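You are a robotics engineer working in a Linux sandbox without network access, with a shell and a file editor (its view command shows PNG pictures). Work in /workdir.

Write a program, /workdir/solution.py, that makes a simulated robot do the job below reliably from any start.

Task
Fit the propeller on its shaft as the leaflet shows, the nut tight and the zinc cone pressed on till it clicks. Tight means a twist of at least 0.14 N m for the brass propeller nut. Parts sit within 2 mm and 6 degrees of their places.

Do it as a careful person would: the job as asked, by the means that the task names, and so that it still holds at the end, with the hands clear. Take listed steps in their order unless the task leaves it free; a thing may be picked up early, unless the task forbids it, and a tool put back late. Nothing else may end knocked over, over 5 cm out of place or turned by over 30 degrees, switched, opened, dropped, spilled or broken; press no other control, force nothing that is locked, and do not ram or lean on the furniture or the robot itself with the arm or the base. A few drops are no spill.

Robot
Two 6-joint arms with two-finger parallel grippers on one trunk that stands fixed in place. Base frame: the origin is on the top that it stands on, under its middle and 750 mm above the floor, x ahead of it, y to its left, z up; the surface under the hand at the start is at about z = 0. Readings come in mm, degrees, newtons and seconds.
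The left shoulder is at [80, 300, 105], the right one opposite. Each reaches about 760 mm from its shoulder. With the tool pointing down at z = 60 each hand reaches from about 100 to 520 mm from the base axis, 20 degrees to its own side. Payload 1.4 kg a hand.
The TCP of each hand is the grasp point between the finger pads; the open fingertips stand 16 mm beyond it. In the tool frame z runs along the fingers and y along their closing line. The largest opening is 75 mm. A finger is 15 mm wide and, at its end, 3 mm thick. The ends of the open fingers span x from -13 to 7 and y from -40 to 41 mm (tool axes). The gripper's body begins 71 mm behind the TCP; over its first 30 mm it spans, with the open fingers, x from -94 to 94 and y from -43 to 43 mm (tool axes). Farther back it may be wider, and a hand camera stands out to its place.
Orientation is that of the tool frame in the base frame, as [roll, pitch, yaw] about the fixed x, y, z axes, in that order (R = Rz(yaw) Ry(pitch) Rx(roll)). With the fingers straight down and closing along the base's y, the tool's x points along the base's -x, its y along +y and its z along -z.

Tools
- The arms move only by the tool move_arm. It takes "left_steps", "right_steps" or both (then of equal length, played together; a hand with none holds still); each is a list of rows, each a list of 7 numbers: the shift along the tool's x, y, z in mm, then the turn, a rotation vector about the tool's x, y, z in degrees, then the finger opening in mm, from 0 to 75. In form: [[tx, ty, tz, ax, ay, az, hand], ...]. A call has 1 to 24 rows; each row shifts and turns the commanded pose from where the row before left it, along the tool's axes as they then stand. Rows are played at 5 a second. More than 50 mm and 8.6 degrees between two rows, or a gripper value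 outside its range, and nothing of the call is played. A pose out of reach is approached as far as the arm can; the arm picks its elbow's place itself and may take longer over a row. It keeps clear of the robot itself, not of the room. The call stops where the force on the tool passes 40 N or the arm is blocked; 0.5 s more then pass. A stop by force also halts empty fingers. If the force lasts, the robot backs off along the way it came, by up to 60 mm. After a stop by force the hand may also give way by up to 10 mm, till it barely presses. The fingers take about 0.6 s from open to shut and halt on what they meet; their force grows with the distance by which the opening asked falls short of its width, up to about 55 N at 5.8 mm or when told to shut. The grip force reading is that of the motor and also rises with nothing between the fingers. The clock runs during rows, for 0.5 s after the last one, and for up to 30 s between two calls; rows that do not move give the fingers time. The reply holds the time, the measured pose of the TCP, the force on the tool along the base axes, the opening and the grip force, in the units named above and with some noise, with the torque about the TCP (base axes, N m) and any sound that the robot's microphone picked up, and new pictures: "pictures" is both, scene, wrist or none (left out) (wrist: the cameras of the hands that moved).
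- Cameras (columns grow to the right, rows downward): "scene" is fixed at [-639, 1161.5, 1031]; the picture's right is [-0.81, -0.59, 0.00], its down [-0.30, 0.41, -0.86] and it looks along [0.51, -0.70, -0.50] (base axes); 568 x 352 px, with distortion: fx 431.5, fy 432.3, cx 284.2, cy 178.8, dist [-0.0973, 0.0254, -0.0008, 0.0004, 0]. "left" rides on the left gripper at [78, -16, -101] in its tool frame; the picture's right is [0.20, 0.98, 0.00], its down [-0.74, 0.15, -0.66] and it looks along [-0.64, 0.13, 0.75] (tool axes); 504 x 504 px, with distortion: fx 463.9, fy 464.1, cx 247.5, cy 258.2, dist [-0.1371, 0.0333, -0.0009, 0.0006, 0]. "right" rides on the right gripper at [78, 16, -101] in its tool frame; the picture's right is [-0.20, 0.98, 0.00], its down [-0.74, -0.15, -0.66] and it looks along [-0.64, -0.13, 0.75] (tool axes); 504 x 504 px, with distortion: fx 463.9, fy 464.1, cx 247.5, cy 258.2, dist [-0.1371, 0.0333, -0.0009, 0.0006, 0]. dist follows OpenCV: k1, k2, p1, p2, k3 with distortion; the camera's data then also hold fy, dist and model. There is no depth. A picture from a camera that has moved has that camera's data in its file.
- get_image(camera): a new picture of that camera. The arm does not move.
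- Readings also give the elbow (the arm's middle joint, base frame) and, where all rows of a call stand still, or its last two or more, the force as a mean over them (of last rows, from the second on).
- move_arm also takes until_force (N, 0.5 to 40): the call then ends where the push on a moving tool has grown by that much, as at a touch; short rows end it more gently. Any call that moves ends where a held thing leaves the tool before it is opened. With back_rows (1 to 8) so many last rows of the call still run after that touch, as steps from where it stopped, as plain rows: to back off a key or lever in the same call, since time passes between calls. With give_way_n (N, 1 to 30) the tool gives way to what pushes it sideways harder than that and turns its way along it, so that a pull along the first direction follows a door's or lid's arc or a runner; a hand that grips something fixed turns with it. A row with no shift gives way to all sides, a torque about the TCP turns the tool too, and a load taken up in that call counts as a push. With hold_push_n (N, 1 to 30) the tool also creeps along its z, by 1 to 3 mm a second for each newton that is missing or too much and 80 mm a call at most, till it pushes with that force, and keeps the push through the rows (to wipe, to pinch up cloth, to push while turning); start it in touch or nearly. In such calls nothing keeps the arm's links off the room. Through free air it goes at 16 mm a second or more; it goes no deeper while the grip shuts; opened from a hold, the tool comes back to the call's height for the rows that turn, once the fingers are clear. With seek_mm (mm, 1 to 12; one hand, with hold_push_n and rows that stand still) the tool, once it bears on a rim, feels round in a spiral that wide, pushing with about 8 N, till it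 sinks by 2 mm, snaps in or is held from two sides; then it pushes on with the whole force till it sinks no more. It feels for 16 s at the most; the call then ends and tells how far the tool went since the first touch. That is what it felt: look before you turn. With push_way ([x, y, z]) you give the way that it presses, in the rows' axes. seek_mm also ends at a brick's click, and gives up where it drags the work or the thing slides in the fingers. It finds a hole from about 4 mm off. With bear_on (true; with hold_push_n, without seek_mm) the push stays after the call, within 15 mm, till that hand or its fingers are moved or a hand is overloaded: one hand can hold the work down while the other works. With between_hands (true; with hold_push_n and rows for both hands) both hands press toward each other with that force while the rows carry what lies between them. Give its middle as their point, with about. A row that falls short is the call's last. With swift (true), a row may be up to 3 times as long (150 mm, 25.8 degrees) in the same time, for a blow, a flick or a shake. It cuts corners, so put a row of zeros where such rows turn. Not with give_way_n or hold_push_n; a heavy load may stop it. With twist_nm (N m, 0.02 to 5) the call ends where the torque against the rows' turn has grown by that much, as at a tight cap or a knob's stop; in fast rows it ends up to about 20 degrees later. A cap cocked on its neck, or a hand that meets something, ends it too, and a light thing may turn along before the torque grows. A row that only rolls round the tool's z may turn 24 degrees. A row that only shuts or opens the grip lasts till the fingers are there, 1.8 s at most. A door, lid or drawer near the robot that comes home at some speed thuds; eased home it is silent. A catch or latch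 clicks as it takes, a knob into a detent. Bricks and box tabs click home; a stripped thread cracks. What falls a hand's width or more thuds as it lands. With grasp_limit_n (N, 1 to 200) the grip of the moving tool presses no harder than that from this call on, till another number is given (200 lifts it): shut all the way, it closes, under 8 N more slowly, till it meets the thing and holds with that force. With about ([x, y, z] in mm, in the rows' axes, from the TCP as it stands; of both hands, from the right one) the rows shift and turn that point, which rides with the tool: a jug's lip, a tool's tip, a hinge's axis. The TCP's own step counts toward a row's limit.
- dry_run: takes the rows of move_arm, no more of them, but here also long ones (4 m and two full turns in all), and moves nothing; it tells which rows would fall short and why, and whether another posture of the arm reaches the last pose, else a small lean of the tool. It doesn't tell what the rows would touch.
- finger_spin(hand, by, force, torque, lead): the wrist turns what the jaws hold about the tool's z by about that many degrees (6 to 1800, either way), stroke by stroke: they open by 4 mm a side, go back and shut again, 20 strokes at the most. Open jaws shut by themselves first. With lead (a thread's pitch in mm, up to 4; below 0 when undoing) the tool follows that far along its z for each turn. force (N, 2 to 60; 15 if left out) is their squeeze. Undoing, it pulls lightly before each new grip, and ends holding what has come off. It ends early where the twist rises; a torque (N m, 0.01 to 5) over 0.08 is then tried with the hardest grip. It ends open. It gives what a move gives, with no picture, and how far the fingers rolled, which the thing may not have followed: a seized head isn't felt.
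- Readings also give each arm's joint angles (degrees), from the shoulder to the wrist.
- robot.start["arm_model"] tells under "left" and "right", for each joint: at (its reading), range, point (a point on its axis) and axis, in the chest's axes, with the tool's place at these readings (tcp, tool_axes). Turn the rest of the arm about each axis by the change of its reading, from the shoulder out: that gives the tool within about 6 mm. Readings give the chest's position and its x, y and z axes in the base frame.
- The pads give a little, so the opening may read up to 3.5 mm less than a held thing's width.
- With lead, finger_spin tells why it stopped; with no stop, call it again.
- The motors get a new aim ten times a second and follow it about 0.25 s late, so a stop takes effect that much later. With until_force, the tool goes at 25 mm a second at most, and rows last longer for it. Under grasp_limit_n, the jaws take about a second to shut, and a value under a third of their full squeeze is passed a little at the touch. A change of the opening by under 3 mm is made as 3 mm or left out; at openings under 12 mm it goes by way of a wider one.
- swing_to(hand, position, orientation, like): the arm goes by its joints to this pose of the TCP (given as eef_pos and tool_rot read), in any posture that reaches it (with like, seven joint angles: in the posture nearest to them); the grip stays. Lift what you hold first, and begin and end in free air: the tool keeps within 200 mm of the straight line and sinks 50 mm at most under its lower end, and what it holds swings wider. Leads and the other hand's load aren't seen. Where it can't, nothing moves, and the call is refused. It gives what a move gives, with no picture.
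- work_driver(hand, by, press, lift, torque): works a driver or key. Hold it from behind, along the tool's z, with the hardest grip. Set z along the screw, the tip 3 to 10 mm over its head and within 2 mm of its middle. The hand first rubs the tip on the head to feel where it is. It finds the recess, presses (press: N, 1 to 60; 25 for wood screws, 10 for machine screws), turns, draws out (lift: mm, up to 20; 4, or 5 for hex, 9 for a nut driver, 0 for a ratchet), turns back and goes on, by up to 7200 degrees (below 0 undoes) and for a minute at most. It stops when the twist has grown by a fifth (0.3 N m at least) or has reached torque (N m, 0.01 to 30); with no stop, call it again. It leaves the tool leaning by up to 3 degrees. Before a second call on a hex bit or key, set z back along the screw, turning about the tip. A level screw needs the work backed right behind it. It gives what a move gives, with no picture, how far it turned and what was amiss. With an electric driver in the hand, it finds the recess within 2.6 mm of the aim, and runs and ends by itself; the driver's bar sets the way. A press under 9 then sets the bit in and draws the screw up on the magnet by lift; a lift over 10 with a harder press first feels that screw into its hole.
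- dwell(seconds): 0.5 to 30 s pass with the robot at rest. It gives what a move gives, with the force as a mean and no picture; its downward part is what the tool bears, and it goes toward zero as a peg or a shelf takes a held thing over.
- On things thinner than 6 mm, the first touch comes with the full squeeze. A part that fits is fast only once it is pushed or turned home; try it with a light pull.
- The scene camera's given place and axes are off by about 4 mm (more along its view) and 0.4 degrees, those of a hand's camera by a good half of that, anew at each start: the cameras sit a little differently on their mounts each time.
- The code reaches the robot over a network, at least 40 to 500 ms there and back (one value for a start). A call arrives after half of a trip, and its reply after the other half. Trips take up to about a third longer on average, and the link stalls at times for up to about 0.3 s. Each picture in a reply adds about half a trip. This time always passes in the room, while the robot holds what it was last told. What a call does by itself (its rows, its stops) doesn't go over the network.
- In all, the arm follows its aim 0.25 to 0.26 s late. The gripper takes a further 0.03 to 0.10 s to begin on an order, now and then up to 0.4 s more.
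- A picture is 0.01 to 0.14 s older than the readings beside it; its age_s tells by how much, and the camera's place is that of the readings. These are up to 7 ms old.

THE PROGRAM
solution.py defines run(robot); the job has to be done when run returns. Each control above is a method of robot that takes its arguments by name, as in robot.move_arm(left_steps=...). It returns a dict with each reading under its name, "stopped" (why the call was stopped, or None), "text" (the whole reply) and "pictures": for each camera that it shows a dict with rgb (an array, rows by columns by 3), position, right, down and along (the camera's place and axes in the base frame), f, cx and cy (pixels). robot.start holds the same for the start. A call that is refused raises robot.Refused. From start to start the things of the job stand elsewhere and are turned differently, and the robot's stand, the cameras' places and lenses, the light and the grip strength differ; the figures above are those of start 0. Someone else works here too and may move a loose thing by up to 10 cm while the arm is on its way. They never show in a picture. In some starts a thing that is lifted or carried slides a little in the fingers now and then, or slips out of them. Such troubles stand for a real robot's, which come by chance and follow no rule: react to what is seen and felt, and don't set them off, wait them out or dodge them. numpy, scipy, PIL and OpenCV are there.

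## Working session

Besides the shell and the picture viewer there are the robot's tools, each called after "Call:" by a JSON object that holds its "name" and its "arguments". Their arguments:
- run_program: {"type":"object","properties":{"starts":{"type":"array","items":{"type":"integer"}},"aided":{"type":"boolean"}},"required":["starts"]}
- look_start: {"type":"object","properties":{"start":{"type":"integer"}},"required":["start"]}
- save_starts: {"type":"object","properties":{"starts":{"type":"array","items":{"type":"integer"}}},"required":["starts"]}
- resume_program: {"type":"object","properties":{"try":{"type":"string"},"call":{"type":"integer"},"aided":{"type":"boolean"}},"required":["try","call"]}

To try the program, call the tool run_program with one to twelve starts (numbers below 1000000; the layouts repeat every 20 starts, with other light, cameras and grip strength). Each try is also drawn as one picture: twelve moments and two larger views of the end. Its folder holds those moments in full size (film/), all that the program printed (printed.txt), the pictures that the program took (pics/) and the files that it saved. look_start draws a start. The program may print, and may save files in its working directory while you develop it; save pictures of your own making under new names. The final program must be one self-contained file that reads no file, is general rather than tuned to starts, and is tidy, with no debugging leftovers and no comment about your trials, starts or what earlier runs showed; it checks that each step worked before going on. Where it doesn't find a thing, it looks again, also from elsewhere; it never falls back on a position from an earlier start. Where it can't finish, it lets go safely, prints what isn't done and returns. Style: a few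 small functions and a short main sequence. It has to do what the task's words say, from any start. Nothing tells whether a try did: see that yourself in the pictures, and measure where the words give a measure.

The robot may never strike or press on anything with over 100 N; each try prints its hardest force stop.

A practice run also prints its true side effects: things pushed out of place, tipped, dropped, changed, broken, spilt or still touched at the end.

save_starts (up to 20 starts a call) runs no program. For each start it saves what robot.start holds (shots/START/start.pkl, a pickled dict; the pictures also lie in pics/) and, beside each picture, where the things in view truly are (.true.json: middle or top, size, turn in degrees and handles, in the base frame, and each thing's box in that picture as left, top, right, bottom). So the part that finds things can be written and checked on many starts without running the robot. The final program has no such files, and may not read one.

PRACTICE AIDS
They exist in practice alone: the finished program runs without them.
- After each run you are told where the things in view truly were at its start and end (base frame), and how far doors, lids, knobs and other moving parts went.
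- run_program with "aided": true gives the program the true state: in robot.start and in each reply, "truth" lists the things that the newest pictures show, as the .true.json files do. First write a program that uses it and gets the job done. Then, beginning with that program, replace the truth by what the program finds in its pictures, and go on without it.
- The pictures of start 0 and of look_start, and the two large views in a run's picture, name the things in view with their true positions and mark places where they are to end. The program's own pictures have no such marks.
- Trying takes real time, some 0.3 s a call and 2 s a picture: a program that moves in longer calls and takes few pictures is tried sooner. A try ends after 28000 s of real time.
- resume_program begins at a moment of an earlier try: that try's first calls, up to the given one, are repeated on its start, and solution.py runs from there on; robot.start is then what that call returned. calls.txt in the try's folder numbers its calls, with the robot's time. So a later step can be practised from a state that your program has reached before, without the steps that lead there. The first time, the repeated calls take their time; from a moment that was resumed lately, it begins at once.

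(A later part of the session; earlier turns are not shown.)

```bash
cd /workdir; cat src/a_geom.py src/b_view.py src/c_arm.py
```

```text
"""Fits the propeller: washer, propeller, sleeve, spacer, lock washer, nut and cone, in that order.

Lengths are in mm, angles in degrees; a pose is a 4 x 4 matrix in the base frame.
"""
from functools import cached_property
from itertools import product

import cv2
import numpy as np
from numpy.linalg import inv, norm
from scipy.optimize import least_squares
from scipy.spatial.transform import Rotation

RANDOM = np.random.default_rng(1)


class Trouble(Exception):
    """A step did not work."""


# ---------------------------------------------------------------- poses

def pose(shift=(0, 0, 0), turn=(0, 0, 0)):
    """Pose (or array of poses) from a shift and a rotation vector."""
    shift, turn = np.broadcast_arrays(np.asarray(shift, float), np.asarray(turn, float))
    T = np.zeros(shift.shape[:-1] + (4, 4))
    R = Rotation.from_rotvec(np.radians(turn).reshape(-1, 3)).as_matrix()
    T[..., :3, :3] = R.reshape(T.shape[:-2] + (3, 3))
    T[..., :3, 3], T[..., 3, 3] = shift, 1
    return T


def spin(axis, angle):
    return pose(turn=np.multiply.outer(angle, np.eye(3)["xyz".index(axis)]))


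def up(height):
    return pose(np.multiply.outer(height, [0, 0, 1]))


def parts_of(T):
    """Shift and rotation vector of a pose, as six numbers."""
    turn = Rotation.from_matrix(T[..., :3, :3].reshape(-1, 3, 3)).as_rotvec(degrees=True)
    return np.concatenate([T[..., :3, 3], turn.reshape(T.shape[:-2] + (3,))], -1)


def apply(T, points):
    return np.asarray(points, float) @ np.swapaxes(T[..., :3, :3], -1, -2) + T[..., None, :3, 3]


def unit(v):
    return v / (norm(v, axis=-1, keepdims=True) + 1e-12)


def tilt_of(T):
    return np.degrees(np.arccos(np.clip(T[..., 2, 2], -1, 1)))


def yaw_of(T):
    """The turn about z, going by the y axis."""
    return np.degrees(np.arctan2(-T[..., 0, 1], T[..., 1, 1]))


def grid(*axes):
    return np.stack(np.meshgrid(*axes, indexing="ij"), -1).reshape(-1, len(axes)).astype(float)


def along(corners, step):
    """Points about `step` apart on a broken line, and the line's direction at each."""
    corners = np.asarray(corners, float)
    legs = np.diff(corners, axis=0)
    ends = np.r_[0, np.cumsum(norm(legs, axis=1))]
    count = max(1, round(ends[-1] / step))
    s = (np.arange(count) + .5) * ends[-1] / count
    leg = np.searchsorted(ends, s) - 1
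    return corners[leg] + unit(legs)[leg] * (s - ends[leg])[:, None], unit(legs)[leg]


# ---------------------------------------------------------------- shapes

class Body:
    """A round or many-sided solid (or hole) about z, given by (height, radius) pairs and placed by `at`."""

    def __init__(self, profile, sides=0, hole=False, at=np.eye(4), longer=0, step=1.5, drawn=True):
        profile = np.array(profile, float)
        self.z, self.r = profile.T
        self.sides, self.hole, self.at, self.longer, self.step, self.drawn = sides, hole, at, longer, step, drawn
        self.back = None if np.allclose(at, np.eye(4)) else inv(at)
        self.wall, self.wall_way = along(profile, .2)
        sharp = np.r_[True, np.abs(np.diff(np.arctan2(np.diff(self.r), np.diff(self.z)))) > .45, True]
        lines = [self.loop(z, r) for z, r in profile[sharp] if r > 2]
        if sides:
            lines += list(np.stack([self.loop(z, r)[1:] for z, r in profile], 1))
        self.creases = [along(line, step) for line in lines]

    def moved(self, T, drawn=True):
        return Body(np.c_[self.z, self.r], self.sides, self.hole, T @ self.at, self.longer, self.step, self.drawn and drawn)

    def loop(self, z, r):
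        count = self.sides or 72
        a = (np.arange(count + 1) + .5) * 2 * np.pi / count
        r = r / np.cos(np.pi / count)
        return apply(self.at, np.c_[r * np.cos(a), r * np.sin(a) + self.longer * np.sign(np.sin(a)), 0 * a + z])

    def surface(self, step, inset=0):
        return np.vstack([along(self.loop(z, max(r - inset, .1)), step)[0]
                          for z, r in self.wall[np.linspace(0, len(self.wall) - 1, 2 + int(len(self.wall) / 5 / step), dtype=int)]])

    def gap(self, points):
        """About how far the points lie outside; below zero inside."""
        points = points if self.back is None else apply(self.back, points)
        x, y, z = np.abs(points[..., 0]), np.abs(points[..., 1]), points[..., 2]
        if self.sides == 4:
            r = np.maximum(x, y - self.longer)
        else:
            r = np.maximum(x, .5 * x + .866 * y) if self.sides else np.sqrt(x * x + y * y)
        return np.maximum(r - np.interp(z, self.z, self.r), np.maximum(self.z[0] - z, z - self.z[-1]))

    def edges(self, eye):
        """Points and directions of the creases and of the outline as seen from `eye`."""
        if self.sides or self.hole:
            return self.creases
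        (z, r), (dz, dr), e = self.wall.T, self.wall_way.T, apply(inv(self.at), [eye])[0]
        c = (r + dr / dz * (e[2] - z)) / np.hypot(e[0], e[1])
        z, r, dz, dr, c = (v[np.abs(c) < 1] for v in (z, r, dz, dr, c))
        found = list(self.creases)
        for side in (1, -1):
            a = np.arctan2(e[1], e[0]) + side * np.arccos(c)
            points = np.c_[r * np.cos(a), r * np.sin(a), z]
            ways = unit(np.cross(np.c_[dz * np.cos(a), dz * np.sin(a), -dr], e - points))
            length = np.cumsum(norm(np.diff(points, axis=0, prepend=points[:1]), axis=1))
            kept = np.diff(np.round(length / self.step), prepend=0) > 0
            found.append((apply(self.at, points[kept]), ways[kept] @ self.at[:3, :3].T))
        return found


def gap_to(model, points):
    gap = np.inf
    for body in model:
        gap = np.maximum(gap, -body.gap(points)) if body.hole else np.minimum(gap, body.gap(points))
    return gap


def outline(model, eye):
    """The edges of a model that can be seen from `eye`, a point in the model's frame."""
    points, ways = (np.vstack(v) for v in zip(*[edge for body in model if body.drawn for edge in body.edges(eye)]))
    sight = points[:, None] + unit(eye - points)[:, None] * np.geomspace(.7, np.ptp(points), 36)[:, None]
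    seen = gap_to(model, sight).min(1) > -.2
    return points[seen], ways[seen]


def rod(radius, low, high, sides=0, **options):
    return Body([(low, radius), (high, radius)], sides, **options)


def disc(radius, low, high):
    """A disc whose rims are a little rounded."""
    return Body([(low + .2, radius - .3), (low + 1.1, radius), (high - 1.1, radius), (high - .2, radius - .3)])


def ring(outer, height, inner, chamfer):
    bore = [(0, inner + chamfer), (chamfer, inner), (height - chamfer, inner), (height, inner + chamfer)]
    return [disc(outer, 0, height), Body(bore, hole=True)]


SHAFT = Body([(47.6, 8), (124, 8), (126.2, 5.9), (158.6, 5.9), (160, 4.8)])
STAND = [rod(80, 0, 12.1, 4, longer=-10, step=4), Body([(12.1, 40.7), (18.1, 40.7), (21.9, 33.3), (43.4, 28.6)], step=2.5),
         rod(12.4, 43.4, 47.6), SHAFT,
         *[rod(8.8, 12.1, 13.2, at=pose(at), step=3) for at in grid([-63.2, 63.2], [-53, 53], [0])]]
BOARD = [rod(130, 0, 9, 4, longer=-10, step=4)]
PEGS = {"left": [rod(7, 9, 21, at=pose([10, 0, 0]))],
        "right": [rod(6, 9, 17, at=pose([70, 70, 0])), rod(6, 9, 17, at=pose([70, -70, 0])), rod(10, 9, 22, at=pose([-30, 70, 0]))]}
LEAFLET = [rod(141, -3, 0, 4, longer=69, step=6, at=pose([-48, 0, 132.5], [0, -70, 0]))]
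DOME = np.sin(np.radians(np.arange(0, 90, 1.5)))
CONE = [Body([(0, 16.15), *zip(10 + 22.3 * DOME, 16.15 * (1 - DOME ** 2) ** .65)]), Body([(0, 7.5), (1.3, 6.2), (18, 6.2)], hole=True)]
NUT = [rod(12.72, 0, 12, 6), rod(6.2, 0, 12, hole=True)]
SLEEVE = [Body([(0, 9.4), (3, 11.6), (44.5, 11.6)], 4), disc(20, 44.2, 53.1), rod(9.1, 0, 2, 4, hole=True),
          Body([(0, 8.4), (52, 8.4), (53.1, 9.5)], hole=True)]
PROPELLER = [rod(27.6, 10, 56), rod(27, 0, 10, drawn=False), rod(12.4, 10, 56, 4, hole=True),
             *[rod(38, -1, 1, at=spin("z", a) @ pose([60, 0, 24], [24, 11, 0]), drawn=False) for a in (37, 157, 277)]]


# ---------------------------------------------------------------- pictures

# Sections of a finger in the tool frame: z, least x, greatest x, inner and outer y beyond half the opening.
FINGER = np.array([[16, -4.9, 6, 0, 2.76], [2.6, -17, 6, 0, 5.16], [-10.9, -29.5, 6, .86, 7.57],
                   [-19.5, -37.2, 6, 1.38, 11], [-47, -62, 6, 3.1, 22.6], [-60, -72, 6, 3.5, 24]])
MOUNTS = {1: pose([78, -16, -100], [-34.35, -27.96, 74.7]), -1: pose([78, 16, -100], [-29.53, -36.25, 96.82])}
BLIND_ROW = 430
# Colours as log(red / green) and log(blue / green).
COLOURS = {"table": [(-.21, .05)], "wood": [(.195, -.37), (.1, -.29), (.27, -.52)],
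           "blue": [(-.22, .19), (-.38, .28), (-.11, .16)], "grey": [(-.06, .02), (.02, -.08)],
           "brass": [(.24, -.75), (.07, -.55), (.4, -1.3)], "orange": [(.5, -.38), (.72, -.7), (.85, -1.2)]}


def chroma(rgb):
    logs = np.log(cv2.GaussianBlur(rgb, (0, 0), 1).astype(np.float32) + 6)
    return logs[..., [0, 2]] - logs[..., 1:2]


def colour_cast(rgb):
    """How far a camera's colours are off, going by the table and the boards."""
    offsets = np.vstack([chroma(rgb)[:300:3, ::3].reshape(-1, 2) - COLOURS[name][0] for name in ("table", "wood")])
    casts = grid(*2 * [np.arange(-.15, .151, .01)])
    return max(casts, key=lambda cast: np.exp(-((offsets - cast) ** 2).sum(1) / .03 ** 2).sum())


def finger_corners(opening):
    """Corners by finger, section and corner."""
    z, far, near, inner, outer = FINGER.T
    corners = np.stack([np.c_[x, y + opening / 2, z] for x, y in
                        ((far, inner), (near, inner), (near, outer), (far, outer))], 1)
    return np.stack([corners, corners * [1, -1, 1]])


def finger_edges(opening, step, sections=len(FINGER)):
    lines = []
    for finger in finger_corners(opening)[:, :sections]:
        lines += [*np.swapaxes(finger, 0, 1), finger[0, [0, 1, 2, 3, 0]]]
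    return [np.vstack(v) for v in zip(*[along(line, step) for line in lines])]


class View:
    """A picture from a hand's camera."""

    def __init__(self, picture, arm=None):
        self.rgb, self.arm = picture["rgb"], arm
        self.K = np.array([[picture["f"], 0, picture["cx"]], [0, picture["fy"], picture["cy"]], [0, 0, 1]])
        self.dist = np.array(picture["dist"], float)
        smooth = cv2.GaussianBlur(np.sqrt(self.rgb.astype(np.float32) + 8) * 16, (0, 0), .8)
        self.slopes = [cv2.Sobel(smooth, -1, dx, 1 - dx, scale=1 / 8) for dx in (1, 0)]
        self.free = np.zeros(self.rgb.shape[:2], np.uint8)
        self.free[3:BLIND_ROW, 3:-3] = 1
        self.camera = np.eye(4)
        if arm:
            self.q = arm.now()
            self.place()
            hue = chroma(self.rgb) - arm.cast.astype(np.float32)
            self.colours = np.argmin([np.min([(hue[..., 0] - r) ** 2 + (hue[..., 1] - b) ** 2 for r, b in shades], 0)
                                      for shades in COLOURS.values()], 0).astype(np.uint8)
            fingers = self.finger_mask(float(arm.read("gripper_width")), arm.hand(self.q))
            self.free &= 1 - cv2.dilate(fingers, np.ones((7, 7)))

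    def place(self):
        """Takes up the arm's latest calibration."""
        self.camera = inv(self.arm.hand(self.q) @ self.arm.mount)
        return self.camera

    def mask(self, colour):
        return (self.colours == list(COLOURS).index(colour)).astype(np.float32)

    def eye(self):
        return inv(self.camera)[:3, 3]

    def pixel(self, points):
        p = apply(self.camera, points)
        depth = np.maximum(p[..., 2], 1)
        x, y = p[..., 0] / depth, p[..., 1] / depth
        k1, k2, p1, p2, _ = self.dist
        r2 = np.minimum(x * x + y * y, 1.5)
        scale = 1 + r2 * (k1 + r2 * k2) + 2 * (p1 * y + p2 * x)
        return np.stack([x * scale + p2 * r2, y * scale + p1 * r2], -1) * np.diag(self.K)[:2] + self.K[:2, 2]

    def ray(self, pixels):
        xy = cv2.undistortPoints(np.array(pixels, float).reshape(-1, 1, 2), self.K, self.dist)[:, 0]
        return unit(np.c_[xy, np.ones(len(xy))] @ self.camera[:3, :3])

    def on_level(self, pixels, height):
        rays = self.ray(pixels)
        return self.eye() + rays * (height - self.eye()[2]) / np.minimum(rays[:, 2:], -.01)

    def at(self, image, pixels):
        """Values of an image at pixels; zero where the view is blocked."""
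        column, row = np.moveaxis(np.clip(np.round(pixels), 0, len(image) - 1).astype(int), -1, 0)
        return image[row, column] * self.free[row, column]

    def hull(self, points):
        return cv2.fillConvexPoly(np.zeros_like(self.free), cv2.convexHull(np.int32(self.pixel(points))), 1)

    def hide(self, points):
        """Leaves out what lies behind these points."""
        self.free &= 1 - cv2.dilate(self.hull(points), np.ones((5, 5)))

    def finger_mask(self, opening, hand):
        mask = np.zeros_like(self.free)
        for finger in finger_corners(opening):
            for section in range(len(finger) - 1):
                cuts = np.linspace(finger[section], finger[section + 1], 4)
                for k in range(3):
                    pixels = self.pixel(apply(hand, cuts[k:k + 2].reshape(-1, 3)))
                    cv2.fillConvexPoly(mask, cv2.convexHull(np.int32(pixels * 16)), 1, 8, 4)
        return mask

    def edge(self, pixels, normals):
        """Contrast across the given normals."""
        where = pixels.astype(np.float32)
        gx, gy = (cv2.remap(g, where, None, cv2.INTER_CUBIC) for g in self.slopes)
        nx, ny = normals[..., :1], normals[..., 1:]
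        contrast = norm(gx * nx + gy * ny, axis=-1) - norm(gx * ny - gy * nx, axis=-1)
        return np.maximum(contrast, 0) * self.at(self.free, pixels)

    @cached_property
    def contrasts(self):
        """How clear an edge there is at or beside each pixel, for eight directions."""
        (gx, gy), angles = self.slopes, np.arange(8) * np.pi / 8
        across = np.array([norm(gx * np.float32(np.cos(a)) + gy * np.float32(np.sin(a)), axis=-1) for a in angles])
        across = np.maximum(across - np.roll(across, 4, 0), 0) * self.free
        return np.array([cv2.dilate(np.uint8(255 * g / (g + 6)), np.ones((2, 2))) for g in across])

    def trace(self, T, points, ways):
        """Pixels of edge points, and the edges' normals in the picture."""
        pixels = self.pixel(apply(T, points))
        way = unit(self.pixel(apply(T, points + .2 * ways)) - pixels)
        return pixels, way[:, ::-1] * [-1, 1]

    def nearest_edges(self, pixels, normals, reach):
        """Distance along each normal to a nearby edge in the picture, and how clear that edge is."""
        offsets = np.arange(-reach - .5, reach + .6, .5)
        g = self.edge(pixels[:, None] + offsets[:, None] * normals[:, None], normals[:, None])
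        mid = g[:, 1:-1]
        merit = (mid >= g[:, :-2]) * (mid > g[:, 2:]) * mid / (mid + 6) * np.exp(-(offsets[1:-1] / reach) ** 2)
        i, j = np.arange(len(g)), merit.argmax(1)
        a, b, c = g[i, j], g[i, j + 1], g[i, j + 2]
        distance = offsets[j + 1] + np.clip(.25 * (a - c) / np.minimum(a - 2 * b + c, -1e-6), -.5, .5)
        return distance, (merit[i, j] > 0) * b * b / (b * b + 16)

    def outline(self, model, T):
        points, ways = outline(model, apply(inv(T), [self.eye()])[0])
        free = self.at(self.free, self.pixel(apply(T, points))) > 0
        return points[free], ways[free]


def pull(view, edges, T, reach):
    """For each edge point: how it moves across its edge with the pose, how far off it lies, and how clear that is."""
    pixels, normals = view.trace(T, *edges)
    moved = view.pixel(apply(T, edges[0] + .05 * np.eye(3)[:, None]))
    slope = ((moved - pixels) * normals).sum(-1).T / .05
    return np.c_[slope, np.radians(np.cross(edges[0], slope))], *view.nearest_edges(pixels, normals, reach)


def align(edges, T, prior, sigma, reaches, axes=np.eye(4)):
    """Draws edges, given by view, onto those of the pictures.

    `sigma` is how far they may leave `prior`, along and about `axes`.
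    Gives the pose, the share of the edges that match, and the information matrix.
    """
    scaled = np.kron(np.eye(2), axes[:3, :3].T @ T[:3, :3]) / np.array(sigma, float)[:, None]
    weight = scaled.T @ scaled
    views = [view for view in edges if len(edges[view][0]) >= 12]
    if not views:
        return T, 0., weight
    for reach in reaches:
        J, distance, clear = map(np.concatenate, zip(*[pull(view, edges[view], T, reach) for view in views]))
        back, step = parts_of(inv(T) @ prior), np.zeros(6)
        for scale in (1, .5, .25, .2):
            w = clear / (1 + ((distance - J @ step) / max(.5, reach * scale)) ** 2) ** 2
            info = J.T @ (J * w[:, None]) + weight
            step = np.linalg.solve(info, J.T @ (w * distance) + weight @ back)
        T = T @ pose(step[:3], step[3:])
    return T, float(np.mean(clear * np.exp(-(distance - J @ step) ** 2))), info


def fit(views, model, T, sigma, reaches=((6, 4, 3), (3, 2, 2)), axes=np.eye(4)):
    prior = T
    for stage in reaches:
        T, score, info = align({view: view.outline(model, T) for view in views}, T, prior, sigma, stage, axes)
    return T, score, info


def snap(view, model, T, radius):
    """Shifts a model across the picture, by up to `radius` mm, to where its edges match best."""
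    pixels, normals = view.trace(T, *view.outline(model, T))
    if len(pixels) < 12:
        return T, 0.
    middle, distance = pixels.mean(0), norm(T[:3, 3] - view.eye())
    reach = radius * view.K[0, 0] / distance
    shifts = grid(*2 * [np.linspace(-reach, reach, 2 * int(np.clip(reach / 3, 10, 25)) + 1)])
    column, row = np.clip(np.round(pixels + shifts[:, None]), 0, len(view.rgb) - 1).astype(int).T
    way = np.round(np.arctan2(normals[:, 1], normals[:, 0]) * 8 / np.pi).astype(int) % 8
    scores = view.contrasts[way[:, None], row, column].sum(0) / len(pixels) / 255
    rays = view.ray([middle, middle + shifts[scores.argmax()]])
    return pose(distance * (rays[1] - rays[0])) @ T, scores.max()


def find_mount(picture, sign):
    """The camera's pose on the hand, from where the open fingers show."""
    view, hand = View(picture), inv(MOUNTS[sign])
    points, ways = finger_edges(OPEN, 1.2, sections=4)
    for reaches in ((16, 12, 8), (5, 3, 2, 2)):
        mask, (pixels, normals) = view.finger_mask(OPEN, hand), view.trace(hand, points, ways)
        rim = view.at(mask, pixels + 1.5 * normals) != view.at(mask, pixels - 1.5 * normals)
        hand = align({view: (points[rim], ways[rim])}, hand, inv(MOUNTS[sign]), (4, 4, 4, .2, .2, .2), reaches)[0]
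    return inv(hand)


# ---------------------------------------------------------------- the arms

UPPER_ARM, FOREARM, WRIST = 264, 252.2, 74
SHOULDER, ELBOW_BEND = (20, 105), 13.75
WRIST_TO_TCP = pose([44, 0, 166.3])
TCP_TO_PADS = pose([2.7, 0, -3.8])
LOWEST, HIGHEST = np.array([[-140, -80, 25, -85, -80, -113], [140, 112, 168, 85, 80, 113]])
JOINT_SPREAD = np.array([1.7, .8, .8, 1.7, 1.7, 2.2])
OPEN, PINCH = 75, np.array([.5, 0, 12])


def tool(place, yaw=0, pitch=0):
    """A hand at `place`, its fingers raised by `pitch` from straight down toward the direction `yaw`."""
    return pose(place) @ spin("z", yaw) @ spin("y", 180 - np.asarray(pitch))


def joints_of(T, base):
    """Joint angles for poses of the TCP; NaN where the arm is too short."""
    wrist = (T @ inv(WRIST_TO_TCP))[..., :3, 3] - base
    swing = np.arctan2(wrist[..., 1], wrist[..., 0])
    R = spin("z", -np.degrees(swing)) @ T
    slope = np.arctan2(R[..., 0, 2], R[..., 2, 2]) % (2 * np.pi)
    out = np.hypot(wrist[..., 0], wrist[..., 1]) - SHOULDER[0] - WRIST * np.sin(slope)
    high = wrist[..., 2] - SHOULDER[1] - WRIST * np.cos(slope)
    cos = (out ** 2 + high ** 2 - UPPER_ARM ** 2 - FOREARM ** 2) / (2 * UPPER_ARM * FOREARM)
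    bend = np.arccos(np.where(np.abs(cos) <= 1, cos, np.nan))
    lean = np.arctan2(out, high) - np.arctan2(FOREARM * np.sin(bend), UPPER_ARM + FOREARM * np.cos(bend))
    bend = bend + np.radians(ELBOW_BEND)
    side, roll = -np.arcsin(np.clip(R[..., 1, 2], -1, 1)), np.arctan2(R[..., 1, 0], R[..., 1, 1])
    return np.degrees(np.stack([swing, lean, bend, slope - lean - bend, side, roll], -1))


def links_of(q, base):
    """Frames of the elbow, the forearm's end and the TCP for joint angles."""
    q = np.moveaxis(q, -1, 0)
    shoulder = pose(base) @ spin("z", q[0]) @ pose([SHOULDER[0], 0, SHOULDER[1]])
    elbow = shoulder @ spin("y", q[1]) @ up(UPPER_ARM)
    end = elbow @ spin("y", q[2] - ELBOW_BEND) @ up(FOREARM)
    wrist = end @ spin("y", q[3] + ELBOW_BEND) @ up(WRIST)
    return elbow, end, wrist @ spin("x", q[4]) @ spin("z", q[5]) @ WRIST_TO_TCP


def rows_through(poses, opening):
    return [[*map(float, row), float(opening)] for row in parts_of(inv(poses[:-1]) @ poses[1:])]


class Arm:
    """One arm. Its poses are those of the real fingers: the readings, corrected by the joints' offsets."""

    def __init__(self, robot, side):
        self.robot, self.side, self.reply = robot, side, robot.start
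        self.sign = 1 if side == "left" else -1
        self.base = np.array([60, 300 * self.sign, 0.])
        self.offsets, self.opening, self.heard, self.failed = np.zeros(6), OPEN, "", []
        self.mount = find_mount(robot.start["pictures"][side], self.sign)
        self.cast = colour_cast(robot.start["pictures"][side]["rgb"])

    def read(self, name):
        return np.array(self.reply[f"{self.side}_{name}"], float)

    def reading(self):
        turn = Rotation.from_euler("xyz", self.read("tool_rot"), degrees=True)
        return pose(self.read("eef_pos"), turn.as_rotvec(degrees=True))

    def joints(self, T):
        return joints_of(T @ inv(TCP_TO_PADS), self.base) - self.offsets

    def hand(self, q):
        return links_of(q + self.offsets, self.base)[2] @ TCP_TO_PADS

    def now(self):
        return joints_of(self.reading(), self.base)

    def pose(self):
        return self.hand(self.now())

    def spare(self, T):
        """Degrees left to the nearest joint limit; below zero out of reach."""
        q = self.joints(T)
        return np.nan_to_num(np.minimum(q - LOWEST, HIGHEST - q).min(-1), nan=-99)

    def bearing(self, point):
        return np.degrees(np.arctan2(*(point - self.base)[1::-1]))

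    def holding(self):
        return self.opening == 0 and self.read("gripper_width") > 10

    def play(self, rows, **options):
        """Plays rows. False if they end at a force or twist that was asked for; any other stop is trouble."""
        for first in range(0, len(rows), 24):
            self.reply = self.robot.move_arm(**{self.side + "_steps": rows[first:first + 24]}, **options)
            self.heard += self.reply.get("heard") or ""
            if self.reply["stopped"]:
                if "asked" not in self.reply["stopped"]:
                    raise Trouble(self.reply["stopped"])
                return False
        return True

    def follow(self, path, speed=35, **options):
        """Moves along joint angles, `speed` mm a row at most."""
        path = np.vstack([self.now(), path])
        if np.isnan(path).any():
            raise Trouble("a move is out of reach")
        steps = parts_of(inv(self.hand(path[:-1])) @ self.hand(path[1:]))
        length = np.r_[0, np.cumsum(np.maximum(norm(steps[:, :3], axis=1) / speed, norm(steps[:, 3:], axis=1) / 7))]
        at = np.linspace(0, length[-1], int(length[-1]) + 2)
        path = np.stack([np.interp(at, length, q) for q in path.T], 1)
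        return self.play(rows_through(links_of(path, self.base)[2], self.opening), **options)

    def slide(self, T, speed=20, **options):
        """Moves the fingers in a straight line."""
        here = self.pose()
        way = parts_of(inv(here) @ T) * np.linspace(0, 1, 9)[1:, None]
        return self.follow(self.joints(here @ pose(way[:, :3], way[:, 3:])), speed, **options)

    def sink(self, depth, speed, force):
        """Goes straight down, or until the push has grown by `force`."""
        return self.slide(up(-depth) @ self.pose(), speed, until_force=force)

    def approach(self, T):
        """Comes down to a pose exactly. Each try ends the same way, so that the joints' friction acts alike."""
        goal = self.joints(T)
        back = self.joints(up(4) @ T) - goal
        back += np.sign(back) * np.maximum([.3, 0, 0, .8, .8, .8] - np.abs(back), 0)
        self.slide(up(4) @ T)
        for _ in range(4):
            path = np.array([self.now(), goal + back, goal + back, goal + back / 2, goal])
            self.play(rows_through(links_of(path, self.base)[2], self.opening))
            if norm(apply(self.pose(), [PINCH]) - apply(T, [PINCH])) < .4:
                return

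    def fingers(self, opening):
        self.opening = opening
        self.play([[0, 0, 0, 0, 0, 0, float(opening)]])
        return float(self.read("gripper_width"))

    def look(self):
        self.play([[0, 0, 0, 0, 0, 0, float(self.opening)]], pictures="wrist")
        return View(self.reply["pictures"][self.side], self)
```

```bash
cd /workdir; cat src/d_plan.py src/e_find.py src/f_parts.py
```

```text
# ---------------------------------------------------------------- keeping clear

class Thing:
    """Something on the bench: how it looks, the room it takes, and its pose once that is known."""

    def __init__(self, name, model, colour=None, solid=None, T=None, margin=0):
        self.name, self.model, self.colour, self.T, self.margin = name, model, colour, T, margin
        self.solid = [body for body in solid or model if not body.hole]
        self.skin = np.vstack([body.surface(max(5, body.r.max() / 4)) for body in self.solid])


def hand_balls(arm, opening):
    """Centres and radii of balls that fill the hand, in the tool frame."""
    corners = finger_corners(opening)
    cuts = np.concatenate([corners, (corners[:, 1:] + corners[:, :-1]) / 2], 1)
    groups = [(np.linspace(cuts[:, :, [0, 3]], cuts[:, :, [1, 2]], 4).reshape(-1, 3), 0),
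              (grid(np.linspace(-94, 8, 11), np.linspace(-56, 56, 5), [-66]), 8),
              (grid([-78, -44, -10], [-42, 0, 42], [-90]), 18),
              (grid([-44], [0], [-120, -145]), 36), (grid([-44], [0], [-170]), 52),
              (apply(arm.mount, grid([-19, 0, 19], [-19, 0, 19], [-21, -2])), 7),
              (np.linspace(arm.mount[:3, 3] - [0, 0, 20], [-5, 0, -150], 5), 9)]
    return np.vstack([g[0] for g in groups]), np.concatenate([np.full(len(c), r) for c, r in groups])


def clearance(centres, radii, things):
    """Least gap between each set of balls and the things; counted up to 30 mm."""
    radii = np.broadcast_to(radii, centres.shape[:-1])
    bottoms = centres[..., 2] - radii
    gaps = np.full(bottoms.shape, 30.)
    for thing in things:
        if thing.T is not None:
            low = bottoms < apply(thing.T, thing.skin)[:, 2].max() + 30
            gap = gap_to(thing.solid, apply(inv(thing.T), centres[low])) - radii[low] - thing.margin
            gaps[low] = np.minimum(gaps[low], gap)
    return gaps.min(-1)


def room(arm, q, things, opening=None, load=None):
    """Clearance of the arm at joint angles q; `load` holds points of what it carries."""
    centres, radii = hand_balls(arm, opening or max(arm.opening, arm.read("gripper_width")))
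    if load is not None:
        centres, radii = np.vstack([centres, load]), np.r_[radii, np.zeros(len(load))]
    elbow, end, _ = links_of(q, arm.base)
    forearm = np.linspace(elbow[..., :3, 3], end[..., :3, 3], 5, axis=-2)
    return clearance(np.concatenate([apply(arm.hand(q), centres), forearm], -2), np.r_[radii, np.full(5, 42)], things)


def route(arm, goal, things, load=None):
    """A smooth path of joint angles to the goal that keeps clear of things."""
    ends = np.array([arm.now(), arm.joints(goal)])
    straight = np.linspace(*ends, 4)
    length = norm(np.diff(apply(arm.hand(straight), [[0, 0, 0], [80, 0, -100]]), axis=0), axis=-1).sum(0).max()
    t = np.linspace(0, 1, int(length / 16) + 6)[:, None]
    blend = np.c_[(1 - t) ** 3, 3 * t * (1 - t) ** 2, 3 * t * t * (1 - t), t ** 3]
    first, last = room(arm, ends, things, load=load)
    wanted = np.minimum(np.minimum(first + .15 * length * t, last + .15 * length * (1 - t)), 22)[:, 0] - 2
    best, tries = straight, straight[None]
    for spread in (2, 3, 3, 4, 6, 8, 11, 15, 20, *np.geomspace(25, 6, 12)):
        lack = np.maximum(wanted - room(arm, blend @ tries, things, load=load), 0)
        k = (lack.max(1) + lack.mean(1) + .02 * norm(tries - straight, axis=(1, 2))).argmin()
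        best, worst = tries[k], lack[k].max()
        if worst < 1:
            break
        tries = np.repeat(best[None], 30, 0)
        tries[1:, 1:3] = np.clip(best[1:3] + spread * RANDOM.normal(size=(29, 2, 6)), LOWEST, HIGHEST)
    if worst > 10:
        raise Trouble(f"there is no free way for the {arm.side} hand")
    return blend @ best


def travel(arm, goal, things, load=None):
    arm.follow(route(arm, goal, things, load))


def viewpoints(arm, target, things, screens, distance, yaw, pitch):
    """Hand poses that show the target past the screens, those nearest to the wish first."""
    sights = unit(np.array([[0, -.12, 1], [0, -.36, 1], [.3, -.32, 1], [-.3, -.32, 1]]))
    yaws, pitches, scale, sight = grid(np.arange(-135, 136, 15), np.arange(-30, 46, 5), [.85, 1, 1.2, 1.45, 1.8], range(4)).T
    hands = tool([0, 0, 0], arm.bearing(target) + yaws, pitches)
    hands[:, :3, 3] = target - apply(hands @ arm.mount, (distance * scale[:, None] * sights[sight.astype(int)])[:, None])[:, 0]
    cost = np.abs(yaws - yaw) / 30 + np.abs(pitches - pitch) / 12 + 6 * np.abs(np.log(scale)) + 2 * (sight > 0)
    hidden = clearance(np.linspace(target, (hands @ arm.mount)[:, :3, 3], 24, axis=1)[:, 2:], 10, screens) < 0
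    hands = hands[np.argsort(cost + 8 * hidden)]
    hands = hands[arm.spare(hands) > 2][:300]
    return hands[room(arm, arm.joints(hands), things) > 20]


# ---------------------------------------------------------------- finding the large things

WORK_AREA = np.arange(70, 580, 2.), np.arange(-560, 561, 2.)


def spots(view, colour, size, level):
    """Places at the height `level` where a patch of about that size has the colour, the clearest first."""
    points = grid(*WORK_AREA, [level])
    patch = view.at(view.mask(colour), view.pixel(points)).reshape(len(WORK_AREA[0]), -1)
    merit = cv2.GaussianBlur(patch, (0, 0), size / 6) - cv2.GaussianBlur(patch, (0, 0), size / 3)
    peak = ((merit == cv2.dilate(merit, np.ones((int(size / 3),) * 2))) & (merit > .1)).ravel()
    return points[peak][np.argsort(-merit.ravel()[peak])]


def nudged(T, x):
    """Poses shifted and turned about their own origin, along the base axes."""
    return pose(T[:3, 3] + x[..., :3], x[..., 3:]) @ pose(-T[:3, 3]) @ T


def hunt(views, thing, T, spread):
    """Moves a slab about until it covers its colour in the views and leaves as little of it outside as it can."""
    slab = thing.model[0]
    rims = [along(slab.loop(slab.z[-1], slab.r[0] + out), 22)[0] for out in (-40, -18, -6, 6, 18, 40)]
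    points, signs = np.vstack(rims), np.repeat([1, 1, 1, -1, -1, -1], [len(rim) for rim in rims])
    images = [2 * view.mask(thing.colour) - 1 for view in views]
    tries = RANDOM.normal(size=(1500, 6)) * spread
    for _ in range(9):
        placed = apply(nudged(T, tries), points)
        merit = sum(view.at(image + .6, view.pixel(placed)) @ signs for view, image in zip(views, images))
        best = tries[np.argsort(((tries / spread) ** 2).sum(1) - merit)[:30]]
        tries = RANDOM.multivariate_normal(best.mean(0), 1.5 * np.cov(best.T), 300)
    return nudged(T, best.mean(0))


def sight(view, thing, guesses, trust):
    """A measurement of where a thing stands before the camera, with its weights; None if it doesn't show."""
    fits = [fit([view], thing.model, T, (12, 12, 12, 5, 5, 5), ((14, 10, 8), (6, 4, 3), (3, 2, 2))) for T in guesses]
    T, score, info = max(fits, key=lambda f: f[1], default=(None, 0, None))
    if score > .53:
        spread = inv(info) / trust + np.diag([.6, .6, .6, .15, .15, .15]) ** 2
        return view, thing, view.camera @ T, inv(np.linalg.cholesky(spread))


def sight_stand(view, stand):
    """Works in a picture whose pose is still some degrees off."""
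    guesses = [hunt([view], stand, pose(spot - [0, 0, 12], [0, 0, yaw]), (30, 30, 15, 3, 3, 20))
               for spot in spots(view, stand.colour, 220, 12)[:1] for yaw in range(0, 180, 30)]
    return sight(view, stand, guesses + ([] if stand.T is None else [stand.T]), .25)


def calibrate(arms, sights):
    """Fits the joints' offsets, and the places of the things that lie flat on the table, to the measurements."""
    firsts = {thing: inv(view.camera) @ seen for view, thing, seen, _ in sights[::-1]}

    def misfit(x):
        for arm, offsets in zip(arms, x[:12].reshape(2, 6)):
            arm.offsets = offsets
        for thing, (px, py, yaw) in zip(firsts, x[12:].reshape(-1, 3)):
            thing.T = pose([px, py, 0], [0, 0, yaw])
        errors = [arm.offsets / JOINT_SPREAD for arm in arms]
        for view, thing, seen, weights in sights:
            error = inv(seen) @ view.place() @ thing.T
            errors.append(weights @ parts_of(error if error[0, 0] > 0 else error @ spin("z", 180)))
        return np.concatenate(errors)

    start = np.concatenate([arm.offsets for arm in arms] + [parts_of(T)[[0, 1, 5]] for T in firsts.values()])
    misfit(least_squares(misfit, start, loss="soft_l1", max_nfev=15).x)


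# ---------------------------------------------------------------- finding the parts

class Part(Thing):
    """A part to be fitted.

    `seat` is the height of its foot on the shaft. It is `width` wide where it is best pinched: at the height `grip`,
    with the fingers raised by `pitch`, or by `steepest` at most. It may be found at the `tilts`, and comes to stand if
    it is let go at a tilt under `topples`, or to lie on its side from the tilts `lying`. `period` is its symmetry.
    """

    def __init__(self, name, model, colour, seat, width, grip, pitch=30, steepest=45, tilts=(0, 25, 90), topples=48,
                 lying=(), period=0, solid=None):
        super().__init__(name, model, colour, solid, margin=3)
        self.seat, self.width, self.grip, self.pitch, self.steepest = seat, width, grip, pitch, steepest
        self.topples, self.lying, self.period = topples, lying, period
        self.height = max(body.z[-1] for body in model)
        self.opening, self.thin = min(width + 16, OPEN), self.height < 6
        self.face = np.vstack([body.surface(3, 1) for body in model if not body.hole])
        self.size = np.ptp(self.face[:, :2]) * .8 if solid else width
        self.rests = [spin("z", way) @ spin("y", tilt) @ spin("z", yaw) for tilt in tilts
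                      for way in (range(0, 360, 30) if tilt % 180 else [0]) for yaw in np.arange(0, period or 1, 22.5)]
        self.lost, self.home, self.fitted = True, False, False

    def lowest(self, T):
        return apply(T, self.face)[..., 2].min(-1)

    def centre(self, T=None):
        return ((self.T if T is None else T) @ up(self.height / 2))[..., :3, 3]

    def seen_at(self, T):
        """Takes note of its pose; one that is nearly upright is taken as upright."""
        if tilt_of(T) < 9:
            T = pose(self.centre(T)) @ spin("z", yaw_of(T)) @ up(-self.height / 2)
        self.T, self.lost = T, False


def make_parts():
    return [Part("thrust washer", ring(19.4, 9, 8.85, 1.5), "brass", 50, 38, 8, 40),
            Part("propeller", PROPELLER, "grey", 59, 56, 50, tilts=(0, 18), topples=5, period=360,
                 solid=[rod(28, 0, 56), Body([(8, 82), (12, 91), (18, 96), (24, 97), (39, 97)])]),
            Part("sleeve", SLEEVE, "orange", 71, 40, 50.5, 35, 55, (0, 20, 55, 80, 180), topples=6, lying=(79, 108), period=90),
            Part("spacer", ring(15.2, 8, 8.8, 1.2), "grey", 124, 30, 7.5),
            Part("lock washer", ring(15.92, 2.5, 6.4, .9), "grey", 132, 32, 2.5, tilts=(0, 25)),
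            Part("nut", NUT, "brass", 134.5, 25, 9, tilts=(0, 30, 90), topples=44, period=60),
            Part("cone", CONE, "grey", 148, 32, 8, tilts=(0, 25, 122), topples=42, lying=[122])]


def best_of(scored):
    return max(scored, key=lambda pair: pair[1])


def edge_match(view, model, T):
    """Share of a model's edges that the picture shows, with all directions counting alike."""
    pixels, normals = view.trace(T, *view.outline(model, T))
    if len(pixels) < 12:
        return 0.
    distance, clear = view.nearest_edges(pixels, normals, 2)
    way = (np.arctan2(normals[:, 1], normals[:, 0]) * 6 / np.pi % 6).astype(int) % 6
    counts = np.bincount(way, minlength=6)
    shares = np.bincount(way, clear * np.exp(-(distance / 1.2) ** 2), 6) / (counts + 1)
    return shares.sum() / max((counts > 1).sum(), 4)


def colour_match(view, part, T):
    """Shares of the part's face and of a band round it that have its colour, and the share of it that is in view."""
    pixels, hull = view.pixel(apply(T, part.face)), view.hull(apply(T, part.face))
    band = (cv2.dilate(hull, np.ones((21, 21))) - cv2.dilate(hull, np.ones((9, 9)))) & view.free
    mask, shown = view.mask(part.colour), view.at(view.free, pixels).mean()
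    return view.at(mask, pixels).mean() / (shown + 1e-6), (mask * band).sum() / (band.sum() + 1), shown


def judge(view, part, T):
    """How well a part lying at this pose explains the picture, from 0 to 1."""
    inside, outside, shown = colour_match(view, part, T)
    colour = np.clip(.5 + inside, 0, 1) * (1 - .6 * outside)
    return edge_match(view, part.model, T) * colour * min(1, shown / .8)


def recognise(view, part, spot):
    """Poses in which the part fits the patch at `spot`, with their scores."""
    pixel, guesses = view.pixel([spot]), []
    for rest in part.rests:
        rest = pose(-apply(rest, part.face).mean(0)) @ rest
        place = view.on_level(pixel, (9 if rest[2, 2] > .99 else 2) - part.lowest(rest))[0]
        guesses.append(snap(view, part.model, pose(place) @ rest, .35 * part.size))
    guesses = guesses[:1] + sorted(guesses[1:], key=lambda guess: -guess[1])[:6]
    fits = [fit([view], part.model, T, (8, 8, 5, 8, 8, 15))[0] for T, _ in guesses]
    aloft = [max(0, part.lowest(T) - 18, -part.lowest(T)) for T in fits]
    return [(T, judge(view, part, T) * np.exp(-(a / 14) ** 2)) for T, a in zip(fits, aloft)]


def examine(first, second, part):
    """Settles how a part lies from two views; gives its score."""
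    guesses, scored = [(part.T, second, first)], []
    for one, other in (first, second), (second, first):
        guesses += [(T, other, one) for T, score in recognise(one, part, part.centre()) if score > .25]
    for guess, one, other in guesses:
        T = fit([one], part.model, snap(one, part.model, guess, 9)[0], (4, 4, 4, 8, 8, 10))[0]
        U = fit([other], part.model, snap(other, part.model, T, 6)[0], (3, 3, 3, 3, 3, 4))[0]
        scored.append((T if one is second else U, np.sqrt(judge(one, part, T) * judge(other, part, U))))
    T, score = best_of(scored)
    log('   examine', part.name, part.centre(T), 'tilt %.0f score %.2f' % (tilt_of(T), score), sorted([(round(float(s), 2), round(tilt_of(U))) for U, s in scored])[::-1][1:4], 'true', [(t['centre'], t['tilt']) for t in [truth(second.arm.reply, KEY[part.name])] if t])  #DEV
    note(second, part.model, T)  #DEV
    part.seen_at(T)
    return score


def track(view, part, spread=6, least=.35):
    """Finds a part again near where it was, and gives its score; if it isn't there, it counts as lost."""
    fits = [fit([view], part.model, guess, (spread, spread, spread, 5, 5, 8))[0]
            for guess in (part.T, snap(view, part.model, part.T, 2 * spread)[0])]
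    T, score = best_of([(T, judge(view, part, T)) for T in fits])
    log('   track', part.name, part.centre(T), 'tilt %.0f score %.2f' % (tilt_of(T), score))  #DEV
    note(view, part.model, T)  #DEV
    part.lost = score < least
    if not part.lost:
        part.seen_at(T)
    return score
```

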